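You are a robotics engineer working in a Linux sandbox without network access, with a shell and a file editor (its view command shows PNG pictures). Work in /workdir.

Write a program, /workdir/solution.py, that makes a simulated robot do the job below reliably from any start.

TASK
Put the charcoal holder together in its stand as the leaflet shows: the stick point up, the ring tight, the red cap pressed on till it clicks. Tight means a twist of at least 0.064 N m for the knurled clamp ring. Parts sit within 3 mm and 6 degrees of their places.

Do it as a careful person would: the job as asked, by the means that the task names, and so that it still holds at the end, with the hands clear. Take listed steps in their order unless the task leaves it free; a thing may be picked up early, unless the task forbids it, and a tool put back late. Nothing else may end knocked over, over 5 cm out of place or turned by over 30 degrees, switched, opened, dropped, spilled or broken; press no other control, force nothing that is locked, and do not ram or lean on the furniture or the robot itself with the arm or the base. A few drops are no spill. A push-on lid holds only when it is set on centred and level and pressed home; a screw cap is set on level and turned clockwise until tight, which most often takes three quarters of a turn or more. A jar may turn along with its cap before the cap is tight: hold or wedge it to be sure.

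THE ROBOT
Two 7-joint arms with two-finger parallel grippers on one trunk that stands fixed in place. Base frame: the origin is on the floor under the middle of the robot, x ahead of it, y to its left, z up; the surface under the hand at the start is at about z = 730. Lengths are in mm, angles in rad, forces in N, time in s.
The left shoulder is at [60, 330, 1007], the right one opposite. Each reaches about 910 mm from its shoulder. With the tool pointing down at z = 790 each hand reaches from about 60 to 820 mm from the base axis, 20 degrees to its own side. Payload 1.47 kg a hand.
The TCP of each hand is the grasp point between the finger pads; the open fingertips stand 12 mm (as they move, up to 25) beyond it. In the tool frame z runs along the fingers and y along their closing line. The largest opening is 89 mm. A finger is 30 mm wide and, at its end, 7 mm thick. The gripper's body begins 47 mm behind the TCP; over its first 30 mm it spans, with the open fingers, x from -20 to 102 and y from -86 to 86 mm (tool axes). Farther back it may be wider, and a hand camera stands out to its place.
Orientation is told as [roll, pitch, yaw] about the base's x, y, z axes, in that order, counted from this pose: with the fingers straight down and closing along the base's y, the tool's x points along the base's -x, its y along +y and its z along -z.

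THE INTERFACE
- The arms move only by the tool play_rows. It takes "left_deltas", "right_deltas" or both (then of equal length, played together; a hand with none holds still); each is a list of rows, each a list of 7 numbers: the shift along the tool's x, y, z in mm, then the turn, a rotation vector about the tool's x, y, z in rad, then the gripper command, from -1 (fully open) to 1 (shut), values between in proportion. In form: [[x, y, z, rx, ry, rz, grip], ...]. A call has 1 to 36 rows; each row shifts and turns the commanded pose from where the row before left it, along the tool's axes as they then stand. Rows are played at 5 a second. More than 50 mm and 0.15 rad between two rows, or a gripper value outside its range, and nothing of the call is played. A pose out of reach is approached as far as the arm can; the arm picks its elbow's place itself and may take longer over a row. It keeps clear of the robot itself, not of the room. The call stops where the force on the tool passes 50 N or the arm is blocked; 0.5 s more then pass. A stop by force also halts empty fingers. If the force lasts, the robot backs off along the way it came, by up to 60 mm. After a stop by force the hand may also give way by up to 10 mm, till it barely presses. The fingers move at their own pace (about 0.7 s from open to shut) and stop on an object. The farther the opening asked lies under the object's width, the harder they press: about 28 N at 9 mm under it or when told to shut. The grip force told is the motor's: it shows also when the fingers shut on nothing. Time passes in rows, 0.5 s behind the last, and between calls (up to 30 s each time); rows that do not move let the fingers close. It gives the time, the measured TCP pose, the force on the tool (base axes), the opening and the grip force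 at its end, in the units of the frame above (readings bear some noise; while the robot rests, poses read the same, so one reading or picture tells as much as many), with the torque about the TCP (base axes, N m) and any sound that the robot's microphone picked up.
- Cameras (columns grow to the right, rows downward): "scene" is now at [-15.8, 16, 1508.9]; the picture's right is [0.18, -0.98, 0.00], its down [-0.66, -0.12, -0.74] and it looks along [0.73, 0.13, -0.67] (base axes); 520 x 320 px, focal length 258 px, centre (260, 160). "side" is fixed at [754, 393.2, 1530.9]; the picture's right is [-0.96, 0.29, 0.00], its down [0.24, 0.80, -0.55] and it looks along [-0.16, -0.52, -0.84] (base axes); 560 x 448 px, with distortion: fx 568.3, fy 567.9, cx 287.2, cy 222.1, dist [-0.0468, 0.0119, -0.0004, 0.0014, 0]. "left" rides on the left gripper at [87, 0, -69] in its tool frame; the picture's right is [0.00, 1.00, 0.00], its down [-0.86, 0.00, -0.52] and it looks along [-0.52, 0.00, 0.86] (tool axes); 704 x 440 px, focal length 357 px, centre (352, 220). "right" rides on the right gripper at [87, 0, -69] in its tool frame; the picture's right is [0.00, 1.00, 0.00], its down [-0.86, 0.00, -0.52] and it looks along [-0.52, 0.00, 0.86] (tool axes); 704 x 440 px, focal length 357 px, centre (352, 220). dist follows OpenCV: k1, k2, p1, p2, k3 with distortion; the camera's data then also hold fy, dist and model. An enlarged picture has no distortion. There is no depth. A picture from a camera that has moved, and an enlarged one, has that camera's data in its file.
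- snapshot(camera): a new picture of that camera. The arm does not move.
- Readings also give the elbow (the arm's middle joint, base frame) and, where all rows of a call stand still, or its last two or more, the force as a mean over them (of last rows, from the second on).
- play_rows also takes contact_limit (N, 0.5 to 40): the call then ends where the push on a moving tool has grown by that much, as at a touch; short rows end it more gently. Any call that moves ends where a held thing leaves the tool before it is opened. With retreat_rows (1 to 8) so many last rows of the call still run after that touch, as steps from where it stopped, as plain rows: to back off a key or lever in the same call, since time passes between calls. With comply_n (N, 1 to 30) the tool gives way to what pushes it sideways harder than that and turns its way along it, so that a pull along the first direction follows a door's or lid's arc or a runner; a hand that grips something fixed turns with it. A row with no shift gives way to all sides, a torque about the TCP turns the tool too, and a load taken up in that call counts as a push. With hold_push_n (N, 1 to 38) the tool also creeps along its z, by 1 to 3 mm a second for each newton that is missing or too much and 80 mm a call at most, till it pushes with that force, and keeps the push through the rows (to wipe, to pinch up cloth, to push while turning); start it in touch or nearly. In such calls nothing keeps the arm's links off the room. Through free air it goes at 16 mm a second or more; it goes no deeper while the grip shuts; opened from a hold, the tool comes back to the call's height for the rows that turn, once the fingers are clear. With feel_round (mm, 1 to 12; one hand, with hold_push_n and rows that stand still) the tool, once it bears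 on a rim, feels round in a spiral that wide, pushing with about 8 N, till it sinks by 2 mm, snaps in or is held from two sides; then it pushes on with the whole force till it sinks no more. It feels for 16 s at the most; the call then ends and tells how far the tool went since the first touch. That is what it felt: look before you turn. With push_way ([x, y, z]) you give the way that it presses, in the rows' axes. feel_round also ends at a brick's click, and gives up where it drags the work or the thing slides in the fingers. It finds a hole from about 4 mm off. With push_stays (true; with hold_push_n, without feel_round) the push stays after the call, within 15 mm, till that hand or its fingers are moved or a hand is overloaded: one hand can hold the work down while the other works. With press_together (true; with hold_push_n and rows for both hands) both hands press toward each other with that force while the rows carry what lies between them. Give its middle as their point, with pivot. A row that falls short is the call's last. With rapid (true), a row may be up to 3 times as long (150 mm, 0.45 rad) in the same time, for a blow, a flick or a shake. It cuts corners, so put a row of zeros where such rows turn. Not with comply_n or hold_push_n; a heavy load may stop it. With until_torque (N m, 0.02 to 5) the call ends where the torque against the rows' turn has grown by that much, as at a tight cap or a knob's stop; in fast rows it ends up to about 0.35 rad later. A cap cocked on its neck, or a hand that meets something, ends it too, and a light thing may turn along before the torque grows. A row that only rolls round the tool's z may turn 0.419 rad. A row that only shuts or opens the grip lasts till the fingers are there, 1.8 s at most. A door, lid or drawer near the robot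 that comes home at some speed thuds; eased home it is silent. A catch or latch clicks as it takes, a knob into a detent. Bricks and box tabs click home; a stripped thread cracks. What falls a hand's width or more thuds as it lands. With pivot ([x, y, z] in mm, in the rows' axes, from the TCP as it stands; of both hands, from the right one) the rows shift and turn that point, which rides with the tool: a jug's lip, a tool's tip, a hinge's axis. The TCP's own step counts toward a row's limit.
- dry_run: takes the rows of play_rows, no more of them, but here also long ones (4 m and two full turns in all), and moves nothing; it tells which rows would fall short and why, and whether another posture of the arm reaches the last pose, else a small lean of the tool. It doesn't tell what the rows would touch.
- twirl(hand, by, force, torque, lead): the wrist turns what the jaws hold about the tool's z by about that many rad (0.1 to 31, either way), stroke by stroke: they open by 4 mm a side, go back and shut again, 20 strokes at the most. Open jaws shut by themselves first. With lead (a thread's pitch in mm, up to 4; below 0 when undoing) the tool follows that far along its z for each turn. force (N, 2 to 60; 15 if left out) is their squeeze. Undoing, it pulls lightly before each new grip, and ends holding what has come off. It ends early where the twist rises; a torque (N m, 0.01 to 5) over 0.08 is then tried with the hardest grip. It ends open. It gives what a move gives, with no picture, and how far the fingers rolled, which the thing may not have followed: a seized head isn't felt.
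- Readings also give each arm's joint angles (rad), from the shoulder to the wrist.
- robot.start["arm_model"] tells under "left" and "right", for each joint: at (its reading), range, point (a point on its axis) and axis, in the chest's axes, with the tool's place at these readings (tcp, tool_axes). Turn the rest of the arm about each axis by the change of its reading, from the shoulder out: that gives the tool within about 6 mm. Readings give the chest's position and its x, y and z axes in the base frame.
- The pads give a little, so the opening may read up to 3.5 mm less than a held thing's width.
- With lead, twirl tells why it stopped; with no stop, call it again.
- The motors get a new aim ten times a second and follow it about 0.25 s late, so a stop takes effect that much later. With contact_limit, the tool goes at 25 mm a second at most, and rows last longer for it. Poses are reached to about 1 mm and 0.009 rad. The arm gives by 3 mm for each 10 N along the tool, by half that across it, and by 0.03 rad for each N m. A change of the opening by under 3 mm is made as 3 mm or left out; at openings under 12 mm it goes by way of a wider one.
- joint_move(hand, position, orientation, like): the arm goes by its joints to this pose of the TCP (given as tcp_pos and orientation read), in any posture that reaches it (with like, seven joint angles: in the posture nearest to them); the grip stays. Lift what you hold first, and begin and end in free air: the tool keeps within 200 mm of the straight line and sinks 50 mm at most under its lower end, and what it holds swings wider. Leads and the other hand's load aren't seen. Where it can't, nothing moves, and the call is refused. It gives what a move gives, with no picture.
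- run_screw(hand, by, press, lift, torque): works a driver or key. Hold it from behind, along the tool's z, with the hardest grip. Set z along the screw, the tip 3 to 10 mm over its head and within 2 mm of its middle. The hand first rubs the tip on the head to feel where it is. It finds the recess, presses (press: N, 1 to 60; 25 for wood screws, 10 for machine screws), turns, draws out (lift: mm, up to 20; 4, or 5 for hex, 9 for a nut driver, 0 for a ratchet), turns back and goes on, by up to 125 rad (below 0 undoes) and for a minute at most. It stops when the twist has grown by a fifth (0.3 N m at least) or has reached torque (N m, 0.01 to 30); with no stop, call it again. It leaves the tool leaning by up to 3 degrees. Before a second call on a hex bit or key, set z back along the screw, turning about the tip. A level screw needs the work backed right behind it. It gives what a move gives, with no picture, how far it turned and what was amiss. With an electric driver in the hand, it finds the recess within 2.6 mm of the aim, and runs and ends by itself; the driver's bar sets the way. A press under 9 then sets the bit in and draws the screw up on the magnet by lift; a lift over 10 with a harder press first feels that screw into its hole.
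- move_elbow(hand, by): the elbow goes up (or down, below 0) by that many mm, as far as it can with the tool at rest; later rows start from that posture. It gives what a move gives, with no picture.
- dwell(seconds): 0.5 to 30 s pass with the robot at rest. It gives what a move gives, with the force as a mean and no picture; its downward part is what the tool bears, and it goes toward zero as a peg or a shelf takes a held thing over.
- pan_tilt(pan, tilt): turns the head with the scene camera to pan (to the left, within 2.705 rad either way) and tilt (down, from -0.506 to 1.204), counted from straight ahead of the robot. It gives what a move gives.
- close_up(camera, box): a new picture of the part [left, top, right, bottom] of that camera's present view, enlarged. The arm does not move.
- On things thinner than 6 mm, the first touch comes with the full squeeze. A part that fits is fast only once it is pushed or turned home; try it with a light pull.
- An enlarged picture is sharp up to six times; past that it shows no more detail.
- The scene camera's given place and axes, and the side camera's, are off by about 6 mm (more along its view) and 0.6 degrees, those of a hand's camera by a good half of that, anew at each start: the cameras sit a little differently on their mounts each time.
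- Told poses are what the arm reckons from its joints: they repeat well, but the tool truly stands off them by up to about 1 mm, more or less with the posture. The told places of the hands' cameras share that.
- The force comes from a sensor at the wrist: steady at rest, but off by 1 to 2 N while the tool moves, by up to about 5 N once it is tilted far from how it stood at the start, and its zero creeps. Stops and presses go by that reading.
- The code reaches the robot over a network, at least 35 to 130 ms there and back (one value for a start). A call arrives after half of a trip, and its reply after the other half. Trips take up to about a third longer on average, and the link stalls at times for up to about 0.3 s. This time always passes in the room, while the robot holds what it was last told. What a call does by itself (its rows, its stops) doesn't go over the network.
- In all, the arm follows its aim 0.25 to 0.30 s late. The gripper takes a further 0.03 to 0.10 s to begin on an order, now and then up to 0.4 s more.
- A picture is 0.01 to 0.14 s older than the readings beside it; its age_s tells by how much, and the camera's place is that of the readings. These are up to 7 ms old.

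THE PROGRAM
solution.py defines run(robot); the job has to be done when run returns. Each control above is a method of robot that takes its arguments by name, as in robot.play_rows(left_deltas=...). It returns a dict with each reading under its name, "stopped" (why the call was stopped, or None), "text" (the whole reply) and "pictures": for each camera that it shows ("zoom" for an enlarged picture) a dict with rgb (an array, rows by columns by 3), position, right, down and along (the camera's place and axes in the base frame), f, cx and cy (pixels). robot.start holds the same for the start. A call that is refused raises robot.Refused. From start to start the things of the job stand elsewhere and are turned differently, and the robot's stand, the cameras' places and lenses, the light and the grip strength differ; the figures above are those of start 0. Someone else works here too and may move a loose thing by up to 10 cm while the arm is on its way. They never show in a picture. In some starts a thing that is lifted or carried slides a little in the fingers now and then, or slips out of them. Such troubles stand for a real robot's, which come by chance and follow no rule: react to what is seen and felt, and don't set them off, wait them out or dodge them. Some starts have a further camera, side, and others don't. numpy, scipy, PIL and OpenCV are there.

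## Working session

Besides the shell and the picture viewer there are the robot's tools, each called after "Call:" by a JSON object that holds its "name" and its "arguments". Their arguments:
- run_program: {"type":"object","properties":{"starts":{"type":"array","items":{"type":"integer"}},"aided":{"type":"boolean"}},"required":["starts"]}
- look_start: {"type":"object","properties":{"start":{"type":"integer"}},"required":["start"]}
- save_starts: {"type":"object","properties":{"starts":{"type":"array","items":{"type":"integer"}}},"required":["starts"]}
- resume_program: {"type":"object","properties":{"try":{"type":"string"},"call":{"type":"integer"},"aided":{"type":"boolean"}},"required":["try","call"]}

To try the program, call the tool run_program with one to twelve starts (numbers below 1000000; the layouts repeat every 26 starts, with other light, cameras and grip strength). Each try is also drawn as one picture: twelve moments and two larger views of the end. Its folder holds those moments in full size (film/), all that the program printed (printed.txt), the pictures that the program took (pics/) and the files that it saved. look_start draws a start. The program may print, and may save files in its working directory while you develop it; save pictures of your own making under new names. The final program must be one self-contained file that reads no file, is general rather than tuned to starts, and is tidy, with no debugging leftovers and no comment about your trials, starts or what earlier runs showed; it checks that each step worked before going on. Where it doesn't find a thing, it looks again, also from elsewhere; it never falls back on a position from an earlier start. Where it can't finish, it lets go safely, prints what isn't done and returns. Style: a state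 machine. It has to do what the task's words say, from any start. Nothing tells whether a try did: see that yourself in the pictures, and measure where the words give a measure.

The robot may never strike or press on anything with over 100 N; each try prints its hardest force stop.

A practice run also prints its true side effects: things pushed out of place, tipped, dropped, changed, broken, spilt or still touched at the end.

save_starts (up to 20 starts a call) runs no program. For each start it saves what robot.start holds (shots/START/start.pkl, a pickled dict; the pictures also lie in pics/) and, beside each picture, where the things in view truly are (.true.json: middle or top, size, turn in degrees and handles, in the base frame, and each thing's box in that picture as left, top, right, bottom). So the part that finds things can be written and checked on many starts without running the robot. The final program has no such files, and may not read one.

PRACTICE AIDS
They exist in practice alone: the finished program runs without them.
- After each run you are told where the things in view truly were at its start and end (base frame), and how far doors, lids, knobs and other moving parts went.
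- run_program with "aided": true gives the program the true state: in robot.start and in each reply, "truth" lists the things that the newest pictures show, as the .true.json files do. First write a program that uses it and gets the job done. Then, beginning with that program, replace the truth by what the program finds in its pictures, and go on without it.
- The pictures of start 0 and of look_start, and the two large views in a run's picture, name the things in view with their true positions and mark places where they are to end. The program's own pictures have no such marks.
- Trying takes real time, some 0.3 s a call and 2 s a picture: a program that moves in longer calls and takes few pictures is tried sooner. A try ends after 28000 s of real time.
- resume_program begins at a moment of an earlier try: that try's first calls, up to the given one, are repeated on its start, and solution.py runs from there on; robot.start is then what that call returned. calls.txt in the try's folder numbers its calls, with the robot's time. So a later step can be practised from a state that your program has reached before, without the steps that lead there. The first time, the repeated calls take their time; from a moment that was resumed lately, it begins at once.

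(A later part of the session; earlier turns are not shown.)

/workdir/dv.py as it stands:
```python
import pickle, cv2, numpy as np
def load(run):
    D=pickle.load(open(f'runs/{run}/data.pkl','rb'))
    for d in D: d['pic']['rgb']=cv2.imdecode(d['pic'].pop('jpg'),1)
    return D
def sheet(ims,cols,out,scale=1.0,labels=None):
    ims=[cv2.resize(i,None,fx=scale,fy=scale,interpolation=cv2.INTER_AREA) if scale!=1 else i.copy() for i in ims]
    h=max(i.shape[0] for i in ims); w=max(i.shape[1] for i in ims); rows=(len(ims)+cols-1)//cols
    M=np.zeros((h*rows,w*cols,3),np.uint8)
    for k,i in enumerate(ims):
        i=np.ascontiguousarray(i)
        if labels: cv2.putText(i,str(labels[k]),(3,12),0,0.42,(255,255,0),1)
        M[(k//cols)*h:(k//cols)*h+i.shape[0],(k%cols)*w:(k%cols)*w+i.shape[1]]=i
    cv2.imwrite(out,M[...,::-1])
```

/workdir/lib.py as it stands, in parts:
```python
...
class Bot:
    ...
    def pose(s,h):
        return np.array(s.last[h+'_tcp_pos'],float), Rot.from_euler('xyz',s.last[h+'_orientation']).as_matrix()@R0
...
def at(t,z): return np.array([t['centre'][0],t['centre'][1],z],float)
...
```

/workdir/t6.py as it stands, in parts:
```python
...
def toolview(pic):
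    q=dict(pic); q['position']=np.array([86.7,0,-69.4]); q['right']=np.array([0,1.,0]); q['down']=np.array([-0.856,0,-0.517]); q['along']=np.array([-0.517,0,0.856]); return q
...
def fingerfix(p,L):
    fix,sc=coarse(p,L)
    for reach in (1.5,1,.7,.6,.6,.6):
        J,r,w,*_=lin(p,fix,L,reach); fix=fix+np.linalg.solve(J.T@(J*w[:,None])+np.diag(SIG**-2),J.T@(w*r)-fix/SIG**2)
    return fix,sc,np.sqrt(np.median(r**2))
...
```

```bash
mkdir -p /workdir/src && cd /workdir && cat > src/a_geometry.py <<'EOF'
"""Puts the charcoal holder together in its stand: barrel, collet, stick, ring, cap.

The hand cameras find each thing by fitting its shape to the edges in the picture. A state
machine (Job) fetches the parts in the leaflet's order, feels each one into its place, screws
the ring tight and presses the cap on till it clicks. A part that is moved or dropped is looked
for again and taken as it stands or lies. Lengths are in mm, angles in rad, forces in N.
"""
import enum
import itertools
import math
from collections import Counter, namedtuple

import cv2
import numpy as np
from scipy.spatial.transform import Rotation

TABLE = 730.0
X, Y, UP = np.eye(3)
SIXTH = math.pi / 3


# ------------------------------------------------------------------------------------ geometry

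def turn(vector):
    return Rotation.from_rotvec(vector).as_matrix()


def unit(vectors):
    return vectors / np.maximum(np.linalg.norm(vectors, axis=-1, keepdims=True), 1e-9)


def heading(vector):
    return math.atan2(vector[1], vector[0])


def frame(axis, toward):
    """Axes with z along `axis` and x as near to `toward` as can be."""
    y = unit(np.cross(axis, toward))
    return np.column_stack([np.cross(y, axis), y, axis])


def lattice(reach, step):
    """Points `step` apart in a box that reaches so far to each side of the origin."""
    ticks = [np.arange(-(r // step), r // step + 1) * step for r in reach]
    return np.stack(np.meshgrid(*ticks), -1).reshape(-1, 3)


def line(a, b, gap):
    """Points along a straight edge, each with the edge's direction."""
    a, b = np.array(a, float), np.array(b, float)
    n = max(1, round(np.linalg.norm(b - a) / gap))
    return np.hstack([a + np.outer((np.arange(n) + 0.5) / n, b - a), np.tile(unit(b - a), (n, 1))])


def circle(radius, z, gap):
    """Points round a level circle, each with the circle's direction."""
    a = np.linspace(0, 2 * math.pi, max(8, round(2 * math.pi * radius / gap)), endpoint=False)
    c, s = np.cos(a), np.sin(a)
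    return np.column_stack([radius * c, radius * s, z + 0 * a, -s, c, 0 * a])


class Pose:
    """A place and three axes; also a rigid motion."""

    def __init__(self, p=(0, 0, 0), R=np.eye(3)):
        self.p, self.R = np.array(p, float), R

    def __matmul__(self, other):
        return Pose(self.world(other.p), self.R @ other.R)

    def inverse(self):
        return Pose(-self.p @ self.R, self.R.T)

    def world(self, points):
        return self.p + points @ self.R.T

    def local(self, points):
        return (points - self.p) @ self.R

    def shifted(self, shift):
        return Pose(self.p + shift, self.R)

    def turned(self, vector, about):
        Q = turn(vector)
        return Pose(about + Q @ (self.p - about), Q @ self.R)

    @property
    def axis(self):
        return self.R[:, 2]


# -------------------------------------------------------------------------------------- shapes

class Turned:
    """A shape round the z axis. `outer` and `bore` list (height, radius, shows as an edge)."""

    FLATS = np.array([turn(k * SIXTH * UP) @ X for k in range(3)])
    CORNERS = np.array([turn((k + 0.5) * SIXTH * UP) @ X for k in range(7)]) / math.cos(SIXTH / 2)

    def __init__(self, outer, bore=(), hex_up_to=-1, hex_bore=False):
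        self.outer, self.bore = np.array(outer, float), np.array(bore, float).reshape(-1, 3)
        self.hex_up_to, self.hex_bore = hex_up_to, hex_bore
        self.hexagonal = hex_bore or hex_up_to > 0
        self.height, self.radius = self.outer[-1, 0], self.outer[:, 1].max()
        self.middle = self.height / 2 * UP
        self.skin = np.vstack([circle(self.radius_at(z), z, 3)[:, :3] for z in
                               np.linspace(0, self.height, round(self.height / 3))])

    def radius_at(self, z):
        return np.interp(z, self.outer[:, 0], self.outer[:, 1])

    def solid(self, points):
        z = points[..., 2]
        round_r = np.hypot(points[..., 0], points[..., 1])
        hex_r = np.abs(points @ self.FLATS.T).max(-1) if self.hexagonal else round_r
        inside = (z > 0.1) & (z < self.height - 0.1)
        inside &= np.where(z < self.hex_up_to, hex_r, round_r) < self.radius_at(z) - 0.15
        if len(self.bore):
            bore_r = np.interp(z, self.bore[:, 0], self.bore[:, 1], left=-1)
            inside &= (hex_r if self.hex_bore else round_r) > bore_r + 0.15
        return inside

    def rim(self, z, radius, hexagonal, gap):
        if not hexagonal:
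            return [circle(radius, z, gap)]
        corners = self.CORNERS * radius + z * UP
        return [line(a, b, gap) for a, b in zip(corners, corners[1:])]

    def edges(self, eye, gap):
        """The rims, and the lines along which the sides turn away from the eye."""
        found = []
        for z, r, _ in self.outer[self.outer[:, 2] > 0]:
            found += self.rim(z, r, z <= self.hex_up_to, gap)
        for z, r, _ in self.bore[self.bore[:, 2] > 0]:
            found += self.rim(z, r, self.hex_bore, gap)
        for (z0, r0, _), (z1, r1, _) in zip(self.outer, self.outer[1:]):
            if z1 - z0 < 1.5:
                continue
            cosine = (r0 + (r1 - r0) / (z1 - z0) * (eye[2] - z0)) / (math.hypot(*eye[:2]) + 1e-6)
            ways = []
            if z1 <= self.hex_up_to:
                ways = self.CORNERS[:6]
            elif abs(cosine) < 1:
                ways = [turn((heading(eye) + s * math.acos(cosine)) * UP) @ X for s in (1, -1)]
            found += [line(w * r0 + z0 * UP, w * r1 + z1 * UP, gap) for w in ways]
        return np.vstack(found)


class Blocks:
    """A shape of boxes, each given by its lowest and its highest corner."""

    hexagonal = False

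    def __init__(self, *boxes):
        self.boxes = np.array(boxes, float)
        self.middle = self.boxes[0].mean(0)

    @property
    def skin(self):
        """Points on the boxes' tops."""
        return np.vstack([lattice(((hi - lo) / 2 + 0.01) * (X + Y), 2.5)
                          + np.append((lo + hi)[:2] / 2, hi[2]) for lo, hi in self.boxes])

    def distance(self, points):
        return np.min([np.linalg.norm(points - np.clip(points, lo, hi), axis=-1)
                       for lo, hi in self.boxes], 0)

    def solid(self, points):
        return np.any([((points > lo + 0.1) & (points < hi - 0.1)).all(-1)
                       for lo, hi in self.boxes], 0)

    def edges(self, eye, gap):
        """The edges round the boxes' tops."""
        found = []
        for (x0, y0, _), (x1, y1, z) in self.boxes:
            corners = [(x0, y0, z), (x1, y0, z), (x1, y1, z), (x0, y1, z), (x0, y0, z)]
            found += [line(a, b, 3 * gap) for a, b in zip(corners, corners[1:])]
        return np.vstack(found)


class Body(namedtuple("Body", "shape pose")):
    """A shape at a pose; the pose's origin is the middle of its foot."""

    def moved(self, motion):
        return Body(self.shape, motion @ self.pose)

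    def shifted(self, shift):
        return Body(self.shape, self.pose.shifted(shift))

    def solid(self, points):
        return self.shape.solid(self.pose.local(points))

    @property
    def middle(self):
        return self.pose.world(self.shape.middle)

    @property
    def skin(self):
        return self.pose.world(self.shape.skin)

    @property
    def upright(self):
        return self.pose.axis[2] > 0.9


BOARD_TOP = 18.0
SHAPES = {
    "board": Blocks([(-75, -95, 0), (75, 95, BOARD_TOP)], [(67, -95, BOARD_TOP), (75, 95, 32)]),
    "stand": Turned([(0, 46, 1), (11, 46, 1), (36, 23.5, 1)], [(8, 10.2, 0), (36, 10.2, 1)],
                    hex_bore=True),
    "barrel": Turned([(0, 9.3, 1), (1, 10, 0), (81.3, 10, 1), (82, 9.3, 0), (82.1, 8.7, 0),
                      (93.4, 9, 1), (94, 8, 1)], [(60, 6.7, 0), (94, 6.7, 1)], hex_up_to=82),
    "collet": Turned([(0, 5.7, 1), (0.7, 6.5, 1), (19.99, 6.5, 0), (20, 8, 1), (27.5, 8, 1),
                      (31, 6.8, 1)], [(0, 4.25, 1), (31, 4.25, 1)]),
    "stick": Turned([(0, 3, 1), (1, 4, 1), (72, 4, 1), (86, 1, 1)]),
    "ring": Turned([(0, 13.3, 1), (25.6, 13.2, 1), (25.61, 8, 1), (31.3, 8, 1), (33, 7, 1)],
                   [(0, 9.4, 1), (20, 9.4, 0), (24, 4.6, 0), (33, 4.6, 1)]),
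    "cap": Turned([(0, 11, 1), (30.2, 11, 1), (36.2, 9, 0), (38, 4, 0)],
                  [(0, 8.5, 1), (30, 8.5, 0)]),
}

# grip: the fingers' lowest point, over the part's foot; sunk: its depth in the board's hole;
# base: the thing whose axis it is aimed at. Over the table: mouth, the height that the fingers
# keep above; entry, where its foot begins to go in or on; seat, where its foot comes to rest.
Part = namedtuple("Part", "grip sunk base mouth entry seat")
PARTS = {
    "barrel": Part(grip=48, sunk=13, base="stand", mouth=36, entry=36, seat=8),
    "collet": Part(grip=12, sunk=0, base="barrel", mouth=102, entry=102, seat=82),
    "stick": Part(grip=50, sunk=14, base="collet", mouth=113, entry=113, seat=58),
    "ring": Part(grip=4, sunk=0, base="collet", mouth=0, entry=144, seat=94),
    "cap": Part(grip=5, sunk=0, base="ring", mouth=0, entry=144, seat=118),
}
RING_TIGHT = 91.0


# --------------------------------------------------------------------------------- the gripper

FULL_OPENING = 88.7
CAMERA_MOUNT = Pose((86.7, 0, -69.4), frame(unit(np.array([-0.517, 0, 0.856])), Y))
PALM = Blocks([(-20, -86, -77), (102, 86, -47)], [(-42, -45, -250), (45, 45, -77)],
              [(45, -45, -105), (115, 45, -55)])
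# Outline of a fully open finger in the tool's axes, as the hand camera sees it.
FINGER_EDGES = [((11.45, 44.42, 10.65), (-10.55, 44.54, 10.8)),
                ((-14.5, 44.55, 7.25), (-13.66, 44.18, -22.75)),
                ((16.3, 51.19, -3.75), (16.28, 51.18, 8.25)),
                ((15.64, 50.65, 10.03), (15.76, 47.35, 9.9))]


def fingertip(opening):
    """How far the fingertips stand beyond the TCP."""
    return 24.9 - (opening - 18) ** 2 / 400


def fingers(opening, margin=0.0):
    """Both fingers with their links, in the tool's axes."""
    y, z = opening / 2, fingertip(opening)
    boxes = np.array([[(-15, y, z - 45), (15, y + 7, z)],
                      [(-11, y + 7, z - 45), (11, y + 14, z - 12)],
                      [(-18, y + 3, -47), (18, y + 22, z - 36)],
                      [(-18, y + 22, -47), (18, y + 45, z - 52)]]) + [[-margin], [margin]]
    return Blocks(*boxes, *np.sort(boxes * (1, -1, 1), 1))


EOF
cat > src/b_vision.py <<'EOF'
# -------------------------------------------------------------------------------------- seeing

# Colours, told by red over green, blue over green and brightness (logarithms), each against
# the table's, which takes the light's and the camera's cast out.
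COLOURS = {
    "table": lambda red, blue, light: (abs(red) < 0.08) & (abs(blue) < 0.08),
    "board": lambda red, blue, light: (abs(red - 0.16) < 0.07) & (abs(blue - 0.15) < 0.06),
    "stand": lambda red, blue, light: blue - red > 0.07,
    "barrel": lambda red, blue, light: (red > 0.27) & (red < 0.8) & (blue < 0.02),
    "collet": lambda red, blue, light: (blue < -0.25) & (red < 0.8),
    "stick": lambda red, blue, light: (light < -0.55) & (abs(red - 0.15) < 0.12) & (blue > -0.05),
    "ring": lambda red, blue, light: (abs(red - 0.15) < 0.12) & (abs(blue - 0.1) < 0.1),
    "cap": lambda red, blue, light: red > 0.65,
}
RAY_STEPS = np.geomspace(0.4, 130, 50)[:, None]


class View:
    """A picture, the pose of its camera, and the fingers that stand in it."""

    def __init__(self, picture, camera, blind=None):
        self.rgb, self.f, self.camera, self.blind = picture["rgb"], picture["f"], camera, blind
        self.centre = np.array([picture["cx"], picture["cy"]]) - 0.5
        self.size = np.array(self.rgb.shape[1::-1])
        self.maps = {}

    def project(self, points):
        q = self.camera.local(points)
        return self.centre + self.f * q[..., :2] / np.maximum(q[..., 2:], 1)

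    def rays(self, pixels):
        flat = (pixels - self.centre) / self.f
        return np.concatenate([flat, np.ones_like(flat[..., :1])], -1) @ self.camera.R.T

    def ground(self, pixels, z):
        """Where the pixels' rays come down to height z."""
        rays = self.rays(pixels)
        return self.camera.p + rays * (z - self.camera.p[2]) / np.minimum(rays[..., 2:], -0.05)

    def scale(self, points):
        """Pixels per mm."""
        return self.f / np.maximum(self.camera.local(points)[..., 2], 1)

    def shows(self, points):
        """Which points lie in the picture and clear of the fingers."""
        pixels = self.project(points)
        seen = ((pixels > 3) & (pixels < self.size - 4)).all(-1)
        if self.blind and seen.any():
            rays = unit(points[seen] - self.camera.p)[:, None] * np.arange(50, 150, 2)[:, None]
            nearer = np.arange(50, 150, 2) < self.f / self.scale(points[seen])[:, None]
            seen[seen] = ~(self.blind.solid(self.camera.p + rays) & nearer).any(1)
        return seen

    @staticmethod
    def sample(image, pixels):
        pixels = pixels.astype(np.float32)
        return cv2.remap(image, pixels[..., 0], pixels[..., 1], cv2.INTER_LINEAR)

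    def across(self, pixels, normals, blur):
        """The squared contrast across the given lines less that along them, and their sum."""
        blur = max(0.7, 2 ** (round(2 * math.log2(blur)) / 2))
        if blur not in self.maps:
            rgb = self.rgb.astype(np.float32) + 20
            soft, level = (cv2.GaussianBlur(rgb, (0, 0), k * blur) for k in (1, 4))
            gx, gy = (cv2.Sobel(soft, -1, *d) * (blur / 8) / level for d in ((1, 0), (0, 1)))
            self.maps[blur] = np.dstack([(gx * gx).sum(2), (gy * gy).sum(2), (gx * gy).sum(2)])
        xx, yy, xy = np.moveaxis(self.sample(self.maps[blur], pixels), -1, 0)
        nx, ny = normals[..., 0], normals[..., 1]
        return (xx - yy) * (nx * nx - ny * ny) + 4 * xy * nx * ny, xx + yy

    def colour(self, name):
        """A mask of the pixels with that thing's colour. The table must fill much of the view."""
        if "tints" not in self.maps:
            log = np.log(cv2.GaussianBlur(self.rgb.astype(np.float32), (0, 0), 0.8) + 8)
            tints = np.dstack([log[..., 0] - log[..., 1], log[..., 2] - log[..., 1], log.mean(2)])
            pale = tints[..., 0] + tints[..., 1]
            table = np.median(tints[pale < np.percentile(pale, 40)], 0)
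            self.maps["tints"] = np.moveaxis(tints - table, -1, 0)
        return COLOURS[name](*self.maps["tints"]).astype(np.float32)

    def share(self, body, name):
        """How much of the body's place in the picture has that thing's colour."""
        skin = body.skin
        hull = cv2.convexHull(self.project(skin[skin[:, 2] > TABLE]).round().astype(np.int32))
        inside = cv2.fillConvexPoly(np.zeros(self.rgb.shape[:2], np.uint8), hull, 1) > 0
        return self.colour(name)[inside].sum() / max(1, inside.sum())

    def outline(self, body, hiding=(), gap=0.7):
        """The body's edges as far as neither it nor the `hiding` bodies cover them."""
        edges = body.shape.edges(body.pose.local(self.camera.p), gap)
        points, ways = body.pose.world(edges[:, :3]), edges[:, 3:] @ body.pose.R.T
        seen = self.shows(points)
        rays = points[seen, None] + unit(self.camera.p - points[seen])[:, None] * RAY_STEPS
        seen[seen] = ~np.any([other.solid(rays).any(1) for other in (body, *hiding)], 0)
        return Outline(self, points[seen], ways[seen])


class Outline:
    """Edge points that are expected in a view, with the edges' directions."""

    def __init__(self, view, points, ways):
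        self.view, self.points, self.ways = view, points, ways

    def drawn(self, motion):
        """The moved points, their pixels, normals and weights (foreshortened ones count less)."""
        points = motion.world(self.points)
        pixels = self.view.project(points)
        along = self.view.project(motion.world(self.points + 0.1 * self.ways)) - pixels
        weights = np.minimum(1, 10 * np.linalg.norm(along, axis=1) / self.view.scale(points))
        return points, pixels, unit(along)[:, ::-1] * (1, -1), weights

    def scores(self, shifts, blur):
        """How well the picture's edges run along the outline at each shift, from -1 to 1."""
        if len(self.points) < 8:
            return np.zeros(len(shifts))
        points, _, normals, weights = self.drawn(Pose())
        blur *= self.view.scale(points).mean()
        found = []
        for some in np.array_split(shifts, 1 + len(shifts) // 2000):
            across, total = self.view.across(self.view.project(points + some[:, None]),
                                             normals, blur)
            found.append(across / (total + 0.03 ** 2) @ weights / weights.sum())
        return np.concatenate(found)

    def match(self, motion, reach):
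        """Finds an edge beside each point: gives the way to it, its distance and its clarity."""
        view = self.view
        points, pixels, normals, weights = self.drawn(motion)
        scale = view.scale(points)
        span = max(2.0, reach * scale.mean())
        steps = np.linspace(-span, span, 25)
        across, _ = view.across(pixels[:, None] + normals[:, None] * steps[:, None],
                                normals[:, None], span / 6)
        contrast = np.sqrt(np.maximum(across, 0))
        before, here, after = contrast[:, :-2], contrast[:, 1:-1], contrast[:, 2:]
        peaks = here * ((here > before) & (here >= after))
        best = (peaks / (peaks + 0.05) * np.exp(-1.5 * (steps[1:-1] / span) ** 2)).argmax(1)
        a, b, c, peak = (v[np.arange(len(best)), best] for v in (before, here, after, peaks))
        between = np.clip(0.5 * (a - c) / np.minimum(a - 2 * b + c, -1e-9), -0.5, 0.5)
        offset = steps[best + 1] + between * (steps[1] - steps[0])
        slant = -((pixels - view.centre) * normals).sum(1) / view.f
        ways = unit(np.column_stack([normals, slant])) @ view.camera.R.T
        clarity = peak ** 2 / (peak ** 2 + 0.02 ** 2)
        return points, ways, offset / scale / np.hypot(1, slant), clarity, weights


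def align(outlines, about, window, doubt, axes=np.eye(3), step=0.5):
    """The motion that lays the outlines on the pictures' edges, and the share that then fits.

    Shifts along `axes` are tried within `window`. The best one is refined in all six freedoms
    (turning round `about`), each as far as its `doubt` allows.
    """
    outlines = [outline for outline in outlines if len(outline.points) >= 8]
    if not outlines:
        return Pose(), 0.0
    shifts = lattice(window, step) @ axes.T
    shift = shifts[sum(outline.scores(shifts, 0.6 * step) for outline in outlines).argmax()]
    motion, state, doubt = Pose(shift), np.zeros(6), np.array(doubt, float)
    for reach in (3 * step, 2 * step, 1, 0.7, 0.5, 0.5, 0.4):
        normal, pull, fitting = np.eye(6), -state, []
        for outline in outlines:
            points, ways, miss, clarity, weights = outline.match(motion, reach)
            slopes = np.hstack([ways @ axes, np.cross(points - about - shift, ways) @ axes]) * doubt
            weights = weights / weights.sum()
            trust = 30 * weights * clarity / ((0.4 * reach) ** 2 + miss ** 2)
            normal, pull = normal + slopes.T * trust @ slopes, pull + slopes.T @ (trust * miss)
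            near = np.maximum(0.25, 0.6 / outline.view.scale(points))
            fitting.append(weights @ (clarity * np.exp(-(miss / near) ** 2)))
        state = state + np.linalg.solve(normal, pull)
        change = (state * doubt).reshape(2, 3) @ axes.T
        motion = Pose(shift).turned(change[1], about + shift).shifted(change[0])
    return motion, float(np.mean(fitting))


def locate(views, guess, window, doubt, hiding=(), axes=np.eye(3), step=0.5, turns=((0, 0, 0),)):
    """The body near `guess` in the views, and how well it fits; each of the turns is tried."""
    results = []
    for vector in turns:
        body = guess.moved(Pose().turned(vector, guess.middle))
        outlines = [view.outline(body, hiding, gap=1.2) for view in views]
        motion, quality = align(outlines, body.middle, window, doubt, axes, step)
        results.append((body.moved(motion), quality))
    return max(results, key=lambda result: result[1])


def measure_mount(picture):
    """Where the hand camera truly sits, from the open fingers in its picture; None if unclear."""
    edges = np.vstack([line(np.multiply(a, side), np.multiply(b, side), 0.7)
                       for a, b in FINGER_EDGES for side in ((1, 1, 1), (1, -1, 1))])
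    view = View(picture, CAMERA_MOUNT)
    motion = Pose()
    for window, step in ((12, 0.8), (0, 0.3)):
        points = motion.world(edges[:, :3])
        seen = view.shows(points)
        outline = Outline(view, points[seen], edges[seen, 3:])
        further, quality = align([outline], CAMERA_MOUNT.p, [window] * 3, [3] * 3 + [0.006] * 3,
                                 CAMERA_MOUNT.R, step)
        motion = further @ motion
    return motion.inverse() @ CAMERA_MOUNT if quality > 0.7 else None


EOF
cat > build.sh <<'EOF'
#!/bin/sh
cd /workdir; cat src/[a-e]_*.py > core.py
EOF
chmod +x build.sh; ./build.sh; cat > t9.py <<'EOF'
import core as C, t6, pickle, glob, numpy as np, time
from scipy.spatial.transform import Rotation as Rot
L=pickle.load(open('tmp/L.pkl','rb')); E=[]
for f in sorted(glob.glob('shots/*/start.pkl')):
    s=pickle.load(open(f,'rb'))
    for h in ('left','right'):
        t=time.time(); m=C.measure_mount(s['pictures'][h]); t=time.time()-t
        fix=t6.fingerfix(t6.toolview(s['pictures'][h]),L)[0]
        if m is None: print(f,h,'none'); continue
        d=C.CAMERA_MOUNT.inverse()@m; E.append(np.r_[d.p-fix[:3],1000*(Rot.from_matrix(d.R).as_rotvec()-fix[3:]),d.p,1000*Rot.from_matrix(d.R).as_rotvec()])
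E=np.array(E); print(t,E.mean(0),E.std(0),np.abs(E).max(0),sep='\n')
EOF
time python t9.py
```

```text
0.3457612991333008
[ 0.   -0.01 -0.84  0.04  0.08  0.17 -0.28  0.13 -0.67  0.05 -0.05  0.33]
[0.16 0.21 0.14 2.02 1.02 1.46 2.22 2.09 4.04 2.12 2.34 3.59]
[ 0.61  0.6   0.99  4.81  2.35 11.57  4.93  4.32  8.19  5.49  5.58 10.34]
real	0m40.203s
user	0m38.171s
sys	0m2.670s
```

```bash
cd /workdir && cat > src/c_scene.py <<'EOF'
# ----------------------------------------------------------------------------------- the scene

HEX_TURNS = [a * UP for a in np.arange(6) * SIXTH / 6]


def blobs(mask, least):
    """The pixels of the mask's largest patches, if they have at least so many."""
    clean = cv2.morphologyEx(mask.astype(np.uint8), cv2.MORPH_OPEN, np.ones((5, 5)))
    _, labels, stats, _ = cv2.connectedComponentsWithStats(clean)
    order = 1 + np.argsort(-stats[1:, cv2.CC_STAT_AREA])
    return [np.argwhere(labels == k)[:, ::-1] for k in order[:4]
            if stats[k, cv2.CC_STAT_AREA] >= least]


def find_board(view):
    found = [(None, 0.35)]
    for pixels in blobs(view.colour("board"), 6000):
        flat = view.ground(pixels, TABLE + BOARD_TOP)[:, :2].astype(np.float32)
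        (x, y), _, degrees = cv2.minAreaRect(flat)
        guess = Body(SHAPES["board"], Pose((x, y, TABLE), turn(math.radians(degrees) * UP)))
        turns = [(k * math.pi / 2 + off) * UP for k in range(4) for off in (-0.04, 0, 0.04)]
        found.append(locate([view], guess, (20, 20, 0), (5, 5, 1, 0, 0, 0.05), step=1.5,
                            turns=turns))
    return max(found, key=lambda result: result[1])[0]


def find_stand(view):
    """The stand; unlike its pictures on the leaflet, it has the table round it."""
    found = [(None, 0.25)]
    for pixels in blobs(view.colour("stand"), 1500):
        x, y, _ = view.ground(pixels, TABLE + 15).mean(0)
        stand, quality = locate([view], Body(SHAPES["stand"], Pose((x, y, TABLE))), (18, 18, 0),
                                (3, 3, 1, 0, 0, 0.1), step=1, turns=HEX_TURNS[::2])
        around = view.project(stand.pose.world(circle(56, 0, 5)[:, :3]))
        if view.sample(view.colour("table"), around[None]).mean() > 0.3:
            found.append((stand, quality))
    return max(found, key=lambda result: result[1])[0]


def free_depth(view):
    """How far ahead the table is seen to be free of the leaflet."""
    cells = np.stack(np.meshgrid(np.arange(400, 1100, 4), np.arange(-250, 251, 10), TABLE), -1)
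    table = view.sample(view.colour("table"), view.project(cells[:, :, 0]))
    free = cv2.erode(table, np.ones((1, 3))) > 0.9
    depths = (free * cells[:, :, 0, 0]).max(1)
    return np.percentile(depths[depths > 0], 25) if depths.any() else None


class Scene:
    """What is known of the things on the table."""

    def __init__(self):
        self.bodies = {}
        self.built = []
        self.free_to = None

    def others(self, name):
        return [body for other, body in self.bodies.items() if other != name]

    def holder(self):
        """The stand and the parts that are in it."""
        return [self.bodies[name] for name in ("stand", *self.built)]

    def move_holder(self, motion):
        for name in ("stand", *self.built):
            self.bodies[name] = self.bodies[name].moved(motion)

    def top(self, name=None):
        """The height of the tallest thing, that one left out."""
        return max(body.skin[:, 2].max() for body in self.others(name))

    def floor(self, points):
        """The height of the table or the board under the points."""
        local = self.bodies["board"].pose.local(points)
        return TABLE + BOARD_TOP * (abs(local[..., :2]) < SHAPES["board"].boxes[0, 1, :2]).all(-1)

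    def seated(self, name):
        """The part as it would sit in the holder."""
        base = self.bodies[PARTS[name].base]
        x, y, _ = base.pose.world(base.shape.height * UP)
        return Body(SHAPES[name], Pose((x, y, TABLE + PARTS[name].seat), self.bodies["stand"].pose.R))

    def obstacles(self, name):
        """Points on everything but that part, with the leaflet as a wall that leans back."""
        wall = lattice((0, 400, 140), 10) + (self.free_to, 0, TABLE + 140)
        wall[:, 0] += 0.25 * (wall[:, 2] - TABLE)
        return np.vstack([wall, *(body.skin for body in self.others(name))])

    def rests(self, name, lying):
        """The ways in which the part can stand or lie: its axes, and its middle's height."""
        shape = SHAPES[name]
        if not lying:
            yaws = HEX_TURNS[::2] if shape.hexagonal else [0 * UP]
            return [(turn(yaw) @ self.bodies["board"].pose.R, shape.height / 2) for yaw in yaws]
        yaws = np.linspace(0, 2 * math.pi, round(shape.height), endpoint=False)
        return [(frame(turn(yaw * UP) @ X, UP), shape.radius) for yaw in yaws]

    def hunt(self, view, name, lying):
        """Likely poses of the loose part in a view from high up, the best first."""
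        shape = SHAPES[name]
        colour = view.colour(name)
        for other in (self.bodies["stand"], *(self.bodies[part] for part in self.built)):
            cv2.fillConvexPoly(colour, cv2.convexHull(view.project(other.skin).astype(np.int32)), 0)
        colour = cv2.blur(colour, (5, 5))
        pixels = np.argwhere(colour > 0.3)[:, ::-1]
        pixels = pixels[pixels.sum(1) % 2 == 0]
        tiles = (pixels // 40) @ (1, 100)
        found = []
        for floor, (axes, height) in itertools.product((TABLE, TABLE + BOARD_TOP),
                                                       self.rests(name, lying)):
            sunk = PARTS[name].sunk if floor > TABLE and not lying else 0
            middles = view.ground(pixels, floor + height - sunk)
            spine = middles[:, None] + np.outer((-0.25, 0.25), axes[:, 2] * shape.height)
            likely = (self.floor(middles) == floor) & (middles[:, 0] < self.free_to)
            for k in range(2):
                u, v = np.clip(view.project(spine[:, k]).round(), 0, view.size - 1).astype(int).T
                likely &= colour[v, u] > 0.2
            for tile in np.unique(tiles[likely]):
                spots = middles[likely & (tiles == tile)]
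                first = spots[len(spots) // 2]
                body = Body(shape, Pose(first - axes @ shape.middle, axes))
                outline = view.outline(body, [self.bodies["board"]], gap=2.5)
                scores = outline.scores(spots - first, 0.9)
                if view.shows(first[None])[0]:
                    found.append((scores.max(), body.shifted(spots[scores.argmax()] - first)))
        found.sort(key=lambda result: -result[0])
        fits = [self.refit([view], name, body, 2) for _, body in found[:12]]
        ranked = [(quality * math.sqrt(view.share(body, name)), body) for body, quality in fits]
        return [body for rank, body in sorted(ranked, key=lambda result: -result[0]) if rank > 0.25]

    def refit(self, views, name, guess, window):
        """The loose part near its supposed pose, and how well it fits."""
        if guess.upright:
            doubt, axes = (3, 3, 1, 0.005, 0.005, 0.1), np.eye(3)
        else:
            doubt, axes = (3, 3, 1.5, 0.1, 0.1, 0.1), frame(UP, guess.pose.axis)
        return locate(views, guess, (window, window, 0), doubt, self.others(name), axes)


EOF
./build.sh; cat > t10.py <<'EOF'
import core as C, sys, time, numpy as np, math, cv2
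from dv import *
np.set_printoptions(precision=1,suppress=True,linewidth=170)
def mk(d,mount):
    tool=C.Pose(*d['pose']); return C.View(d['pic'],tool@mount,C.Body(C.fingers(d['width'],1),tool))
def draw(v,bs,hide=()):
    im=v.rgb.copy()
    for b in bs:
        for x,y in v.project(v.outline(b,hide,2).points): cv2.circle(im,(int(x*16),int(y*16)),10,(0,255,255),-1,cv2.LINE_AA,4)
    return im
if __name__=='__main__':
  ims=[]
  for run in ('017_start7','017_start8','017_start9','017_start10','017_start11','017_start12','016_start5'):
    for d in load(run):
        if d['tag']!='overview': continue
        t=time.time(); v=mk(d,C.measure_mount(d['pic'])); S=C.Scene(); T=d['truth']
        S.bodies['board']=C.find_board(v); S.bodies['stand']=C.find_stand(v); S.free_to=C.free_depth(v); o=[]
        for n in ('board','stand'):
            b=S.bodies[n]; o.append(f"{n[:2]} {None if b is None else (b.pose.p-T[n]['centre'])[:2]} {None if b is None else round((math.degrees(C.heading(b.pose.R[:,0]))-T[n]['yaw']-90+30)%(60 if n=='stand' else 360)-30,1)}")
        if None in S.bodies.values(): print(run,d['hand'],*o); ims.append(v.rgb); continue
        for n in C.PARTS:
            c=S.hunt(v,n,False)
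            if c: S.bodies[n]=c[0]; o.append(f"{n[:3]} {(c[0].middle-T[n]['centre'])[:2]} {S.refit([v],n,c[0],0)[1]:.2f}/{v.share(c[0],n):.2f}/{len(c)}")
            else: o.append(n+' none')
        print(run[4:],d['hand'][0],*o,'free',S.free_to,T['leaflet']['centre'][0]-96,round(time.time()-t,1))
        ims.append(draw(v,S.bodies.values()))
  sheet(ims[:9],3,'tmp/s.png',0.85)
EOF
time python t10.py
```

```text
start7 l bo [0.7 0.2] 0.0 st [-0.5 -0.3] -23.8 bar [ 1.5 -0.7] 0.59/0.82/8 col [ 1.  -0.3] 0.55/0.64/3 sti [ 1.4 -0.7] 0.78/0.69/3 rin [ 0.9 -0.3] 0.51/1.00/3 cap [ 1.  -0.1] 0.55/0.88/1 free 824.0 835.0 2.5
start7 r bo [-2.5 -0.1] -0.1 st [-2.2 -1.1] 22.0 bar [-0.2 -0.7] 0.38/0.90/3 col [  76.8 -103.4] 0.84/0.59/3 sti [-1.4  0.1] 0.73/0.69/3 rin [-1.6  0.2] 0.49/0.99/4 cap [-1.4 -0.3] 0.54/0.89/1 free 820.0 835.0 2.5
start8 l bo [-0.5  0.2] 0.2 st [-1.6 -0. ] -26.2 bar [-0.7  0.3] 0.59/0.82/7 col [-0.7  0.2] 0.66/0.67/5 sti [-1.   0.8] 0.79/0.71/4 rin [-0.6  0.3] 0.53/1.00/3 cap [-0.6  0.3] 0.59/0.86/1 free 832.0 849.0 2.5
start8 r bo [-0.9  0.7] -0.3 st [-0.4  0.2] -24.3 bar [0.7 0.5] 0.37/0.88/5 col [  87.4 -102.7] 0.00/0.97/3 sti [-0.5  0.7] 0.65/0.68/2 rin [-0.5  1.2] 0.46/1.00/2 cap [-0.4  0.5] 0.50/0.86/1 free 836.0 849.0 2.4
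start9 l bo [-0.3 -0.1] -0.1 st [-0.5 -0.9] -23.6 bar [-0.1 -0.2] 0.58/0.84/8 col [0. 0.] 0.59/0.67/4 sti [-0.2  0.3] 0.78/0.72/3 rin [0.1 0.2] 0.56/1.00/4 cap [0.3 0.1] 0.60/0.89/1 free 828.0 846.0 2.5
start9 r bo [0.3 0.7] -0.3 st [ 0.8 -0.1] 23.2 bar [0.1 0.7] 0.46/0.88/4 col [ 87.7 -96.5] 0.00/0.94/4 sti [0.3 0.7] 0.68/0.69/1 rin [-0.   0.6] 0.48/1.00/2 cap [0.8 1.2] 0.53/0.87/1 free 836.0 846.0 2.5
start10 l bo [0.6 0.3] 0.1 st [-0.4 -0.9] 26.9 bar [ 1.2 -1.2] 0.64/0.82/6 col [ 0.9 -0.6] 0.61/0.65/4 sti [ 1.  -0.6] 0.76/0.73/2 rin [ 0.7 -0.8] 0.56/1.00/2 cap [ 1.3 -0.5] 0.55/0.89/1 free 836.0 867.0 2.6
start10 r bo [ 0.5 -0.9] 0.0 st [-0.4 -2.4] 26.0 bar [ 1.4 -0.5] 0.37/0.89/3 col [ 88.3 -99.2] 0.00/0.95/5 sti [ 0.1 -0.5] 0.64/0.67/2 rin [ 0.3 -1. ] 0.46/0.96/2 cap [ 0.3 -0.2] 0.47/0.87/1 free 836.0 867.0 2.8
start11 l bo [2.  3.1] 0.8 st [-1.1  1.6] -28.7 bar [3.3 2.1] 0.55/0.82/8 col [1.8 2.1] 0.47/0.64/3 sti [2.  3.4] 0.67/0.63/4 rin [2.6 1.8] 0.53/1.00/2 cap [1.8 2.7] 0.54/0.88/2 free 832.0 842.0 2.6
start11 r bo [0.6 1. ] 0.2 st [0.5 0.5] -29.0 bar [1.1 0.7] 0.43/0.89/8 col [  88.8 -101.1] 0.00/0.95/4 sti [0.7 1.1] 0.74/0.76/5 rin [0.3 1.1] 0.45/1.00/3 cap [0.9 1.4] 0.63/0.89/1 free 832.0 842.0 2.1
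start12 l bo [ 0.  -0.1] 0.0 st [ 0.2 -0.1] 28.3 bar [ 0.9 -0.8] 0.59/0.83/5 col [  88.4 -128.9] 0.64/0.59/4 sti [ 0.6 -0.4] 0.81/0.68/2 rin [ 0.4 -0.2] 0.53/1.00/4 cap [ 0.5 -0.3] 0.49/0.89/1 free 828.0 838.0 1.8
start12 r bo [0.4 1.3] -0.1 st [0.6 0.8] 27.4 bar [0.8 0.6] 0.35/0.89/2 col [0.4 1. ] 0.36/0.67/4 sti [0.1 0.9] 0.67/0.62/2 rin [4.2 0.8] 0.37/1.00/3 cap [1.1 1. ] 0.58/0.88/1 free 828.0 838.0 1.9
start5 l bo [ 0.1 -0.2] 0.2 st [-0.3 -1.4] -28.8 bar [ 1.  -1.3] 0.49/0.84/4 col [ 0.6 -1. ] 0.60/0.65/3 sti [ 0.7 -0.9] 0.72/0.70/2 rin [ 0.5 -1.2] 0.52/1.00/2 cap [ 0.8 -0.6] 0.65/0.87/1 free 788.0 793.0 1.8
start5 r bo [-0.6  0.7] -0.1 st [-0.7  0.3] -29.6 bar [0.1 0.6] 0.40/0.90/2 col [-0.3  0.7] 0.44/0.75/2 sti [-0.2  0.8] 0.69/0.74/2 rin [-0.5  1. ] 0.57/1.00/1 cap [0.1 1. ] 0.66/0.88/1 free 788.0 793.0 2.0
real	0m36.514s
user	0m38.704s
sys	0m0.986s
```

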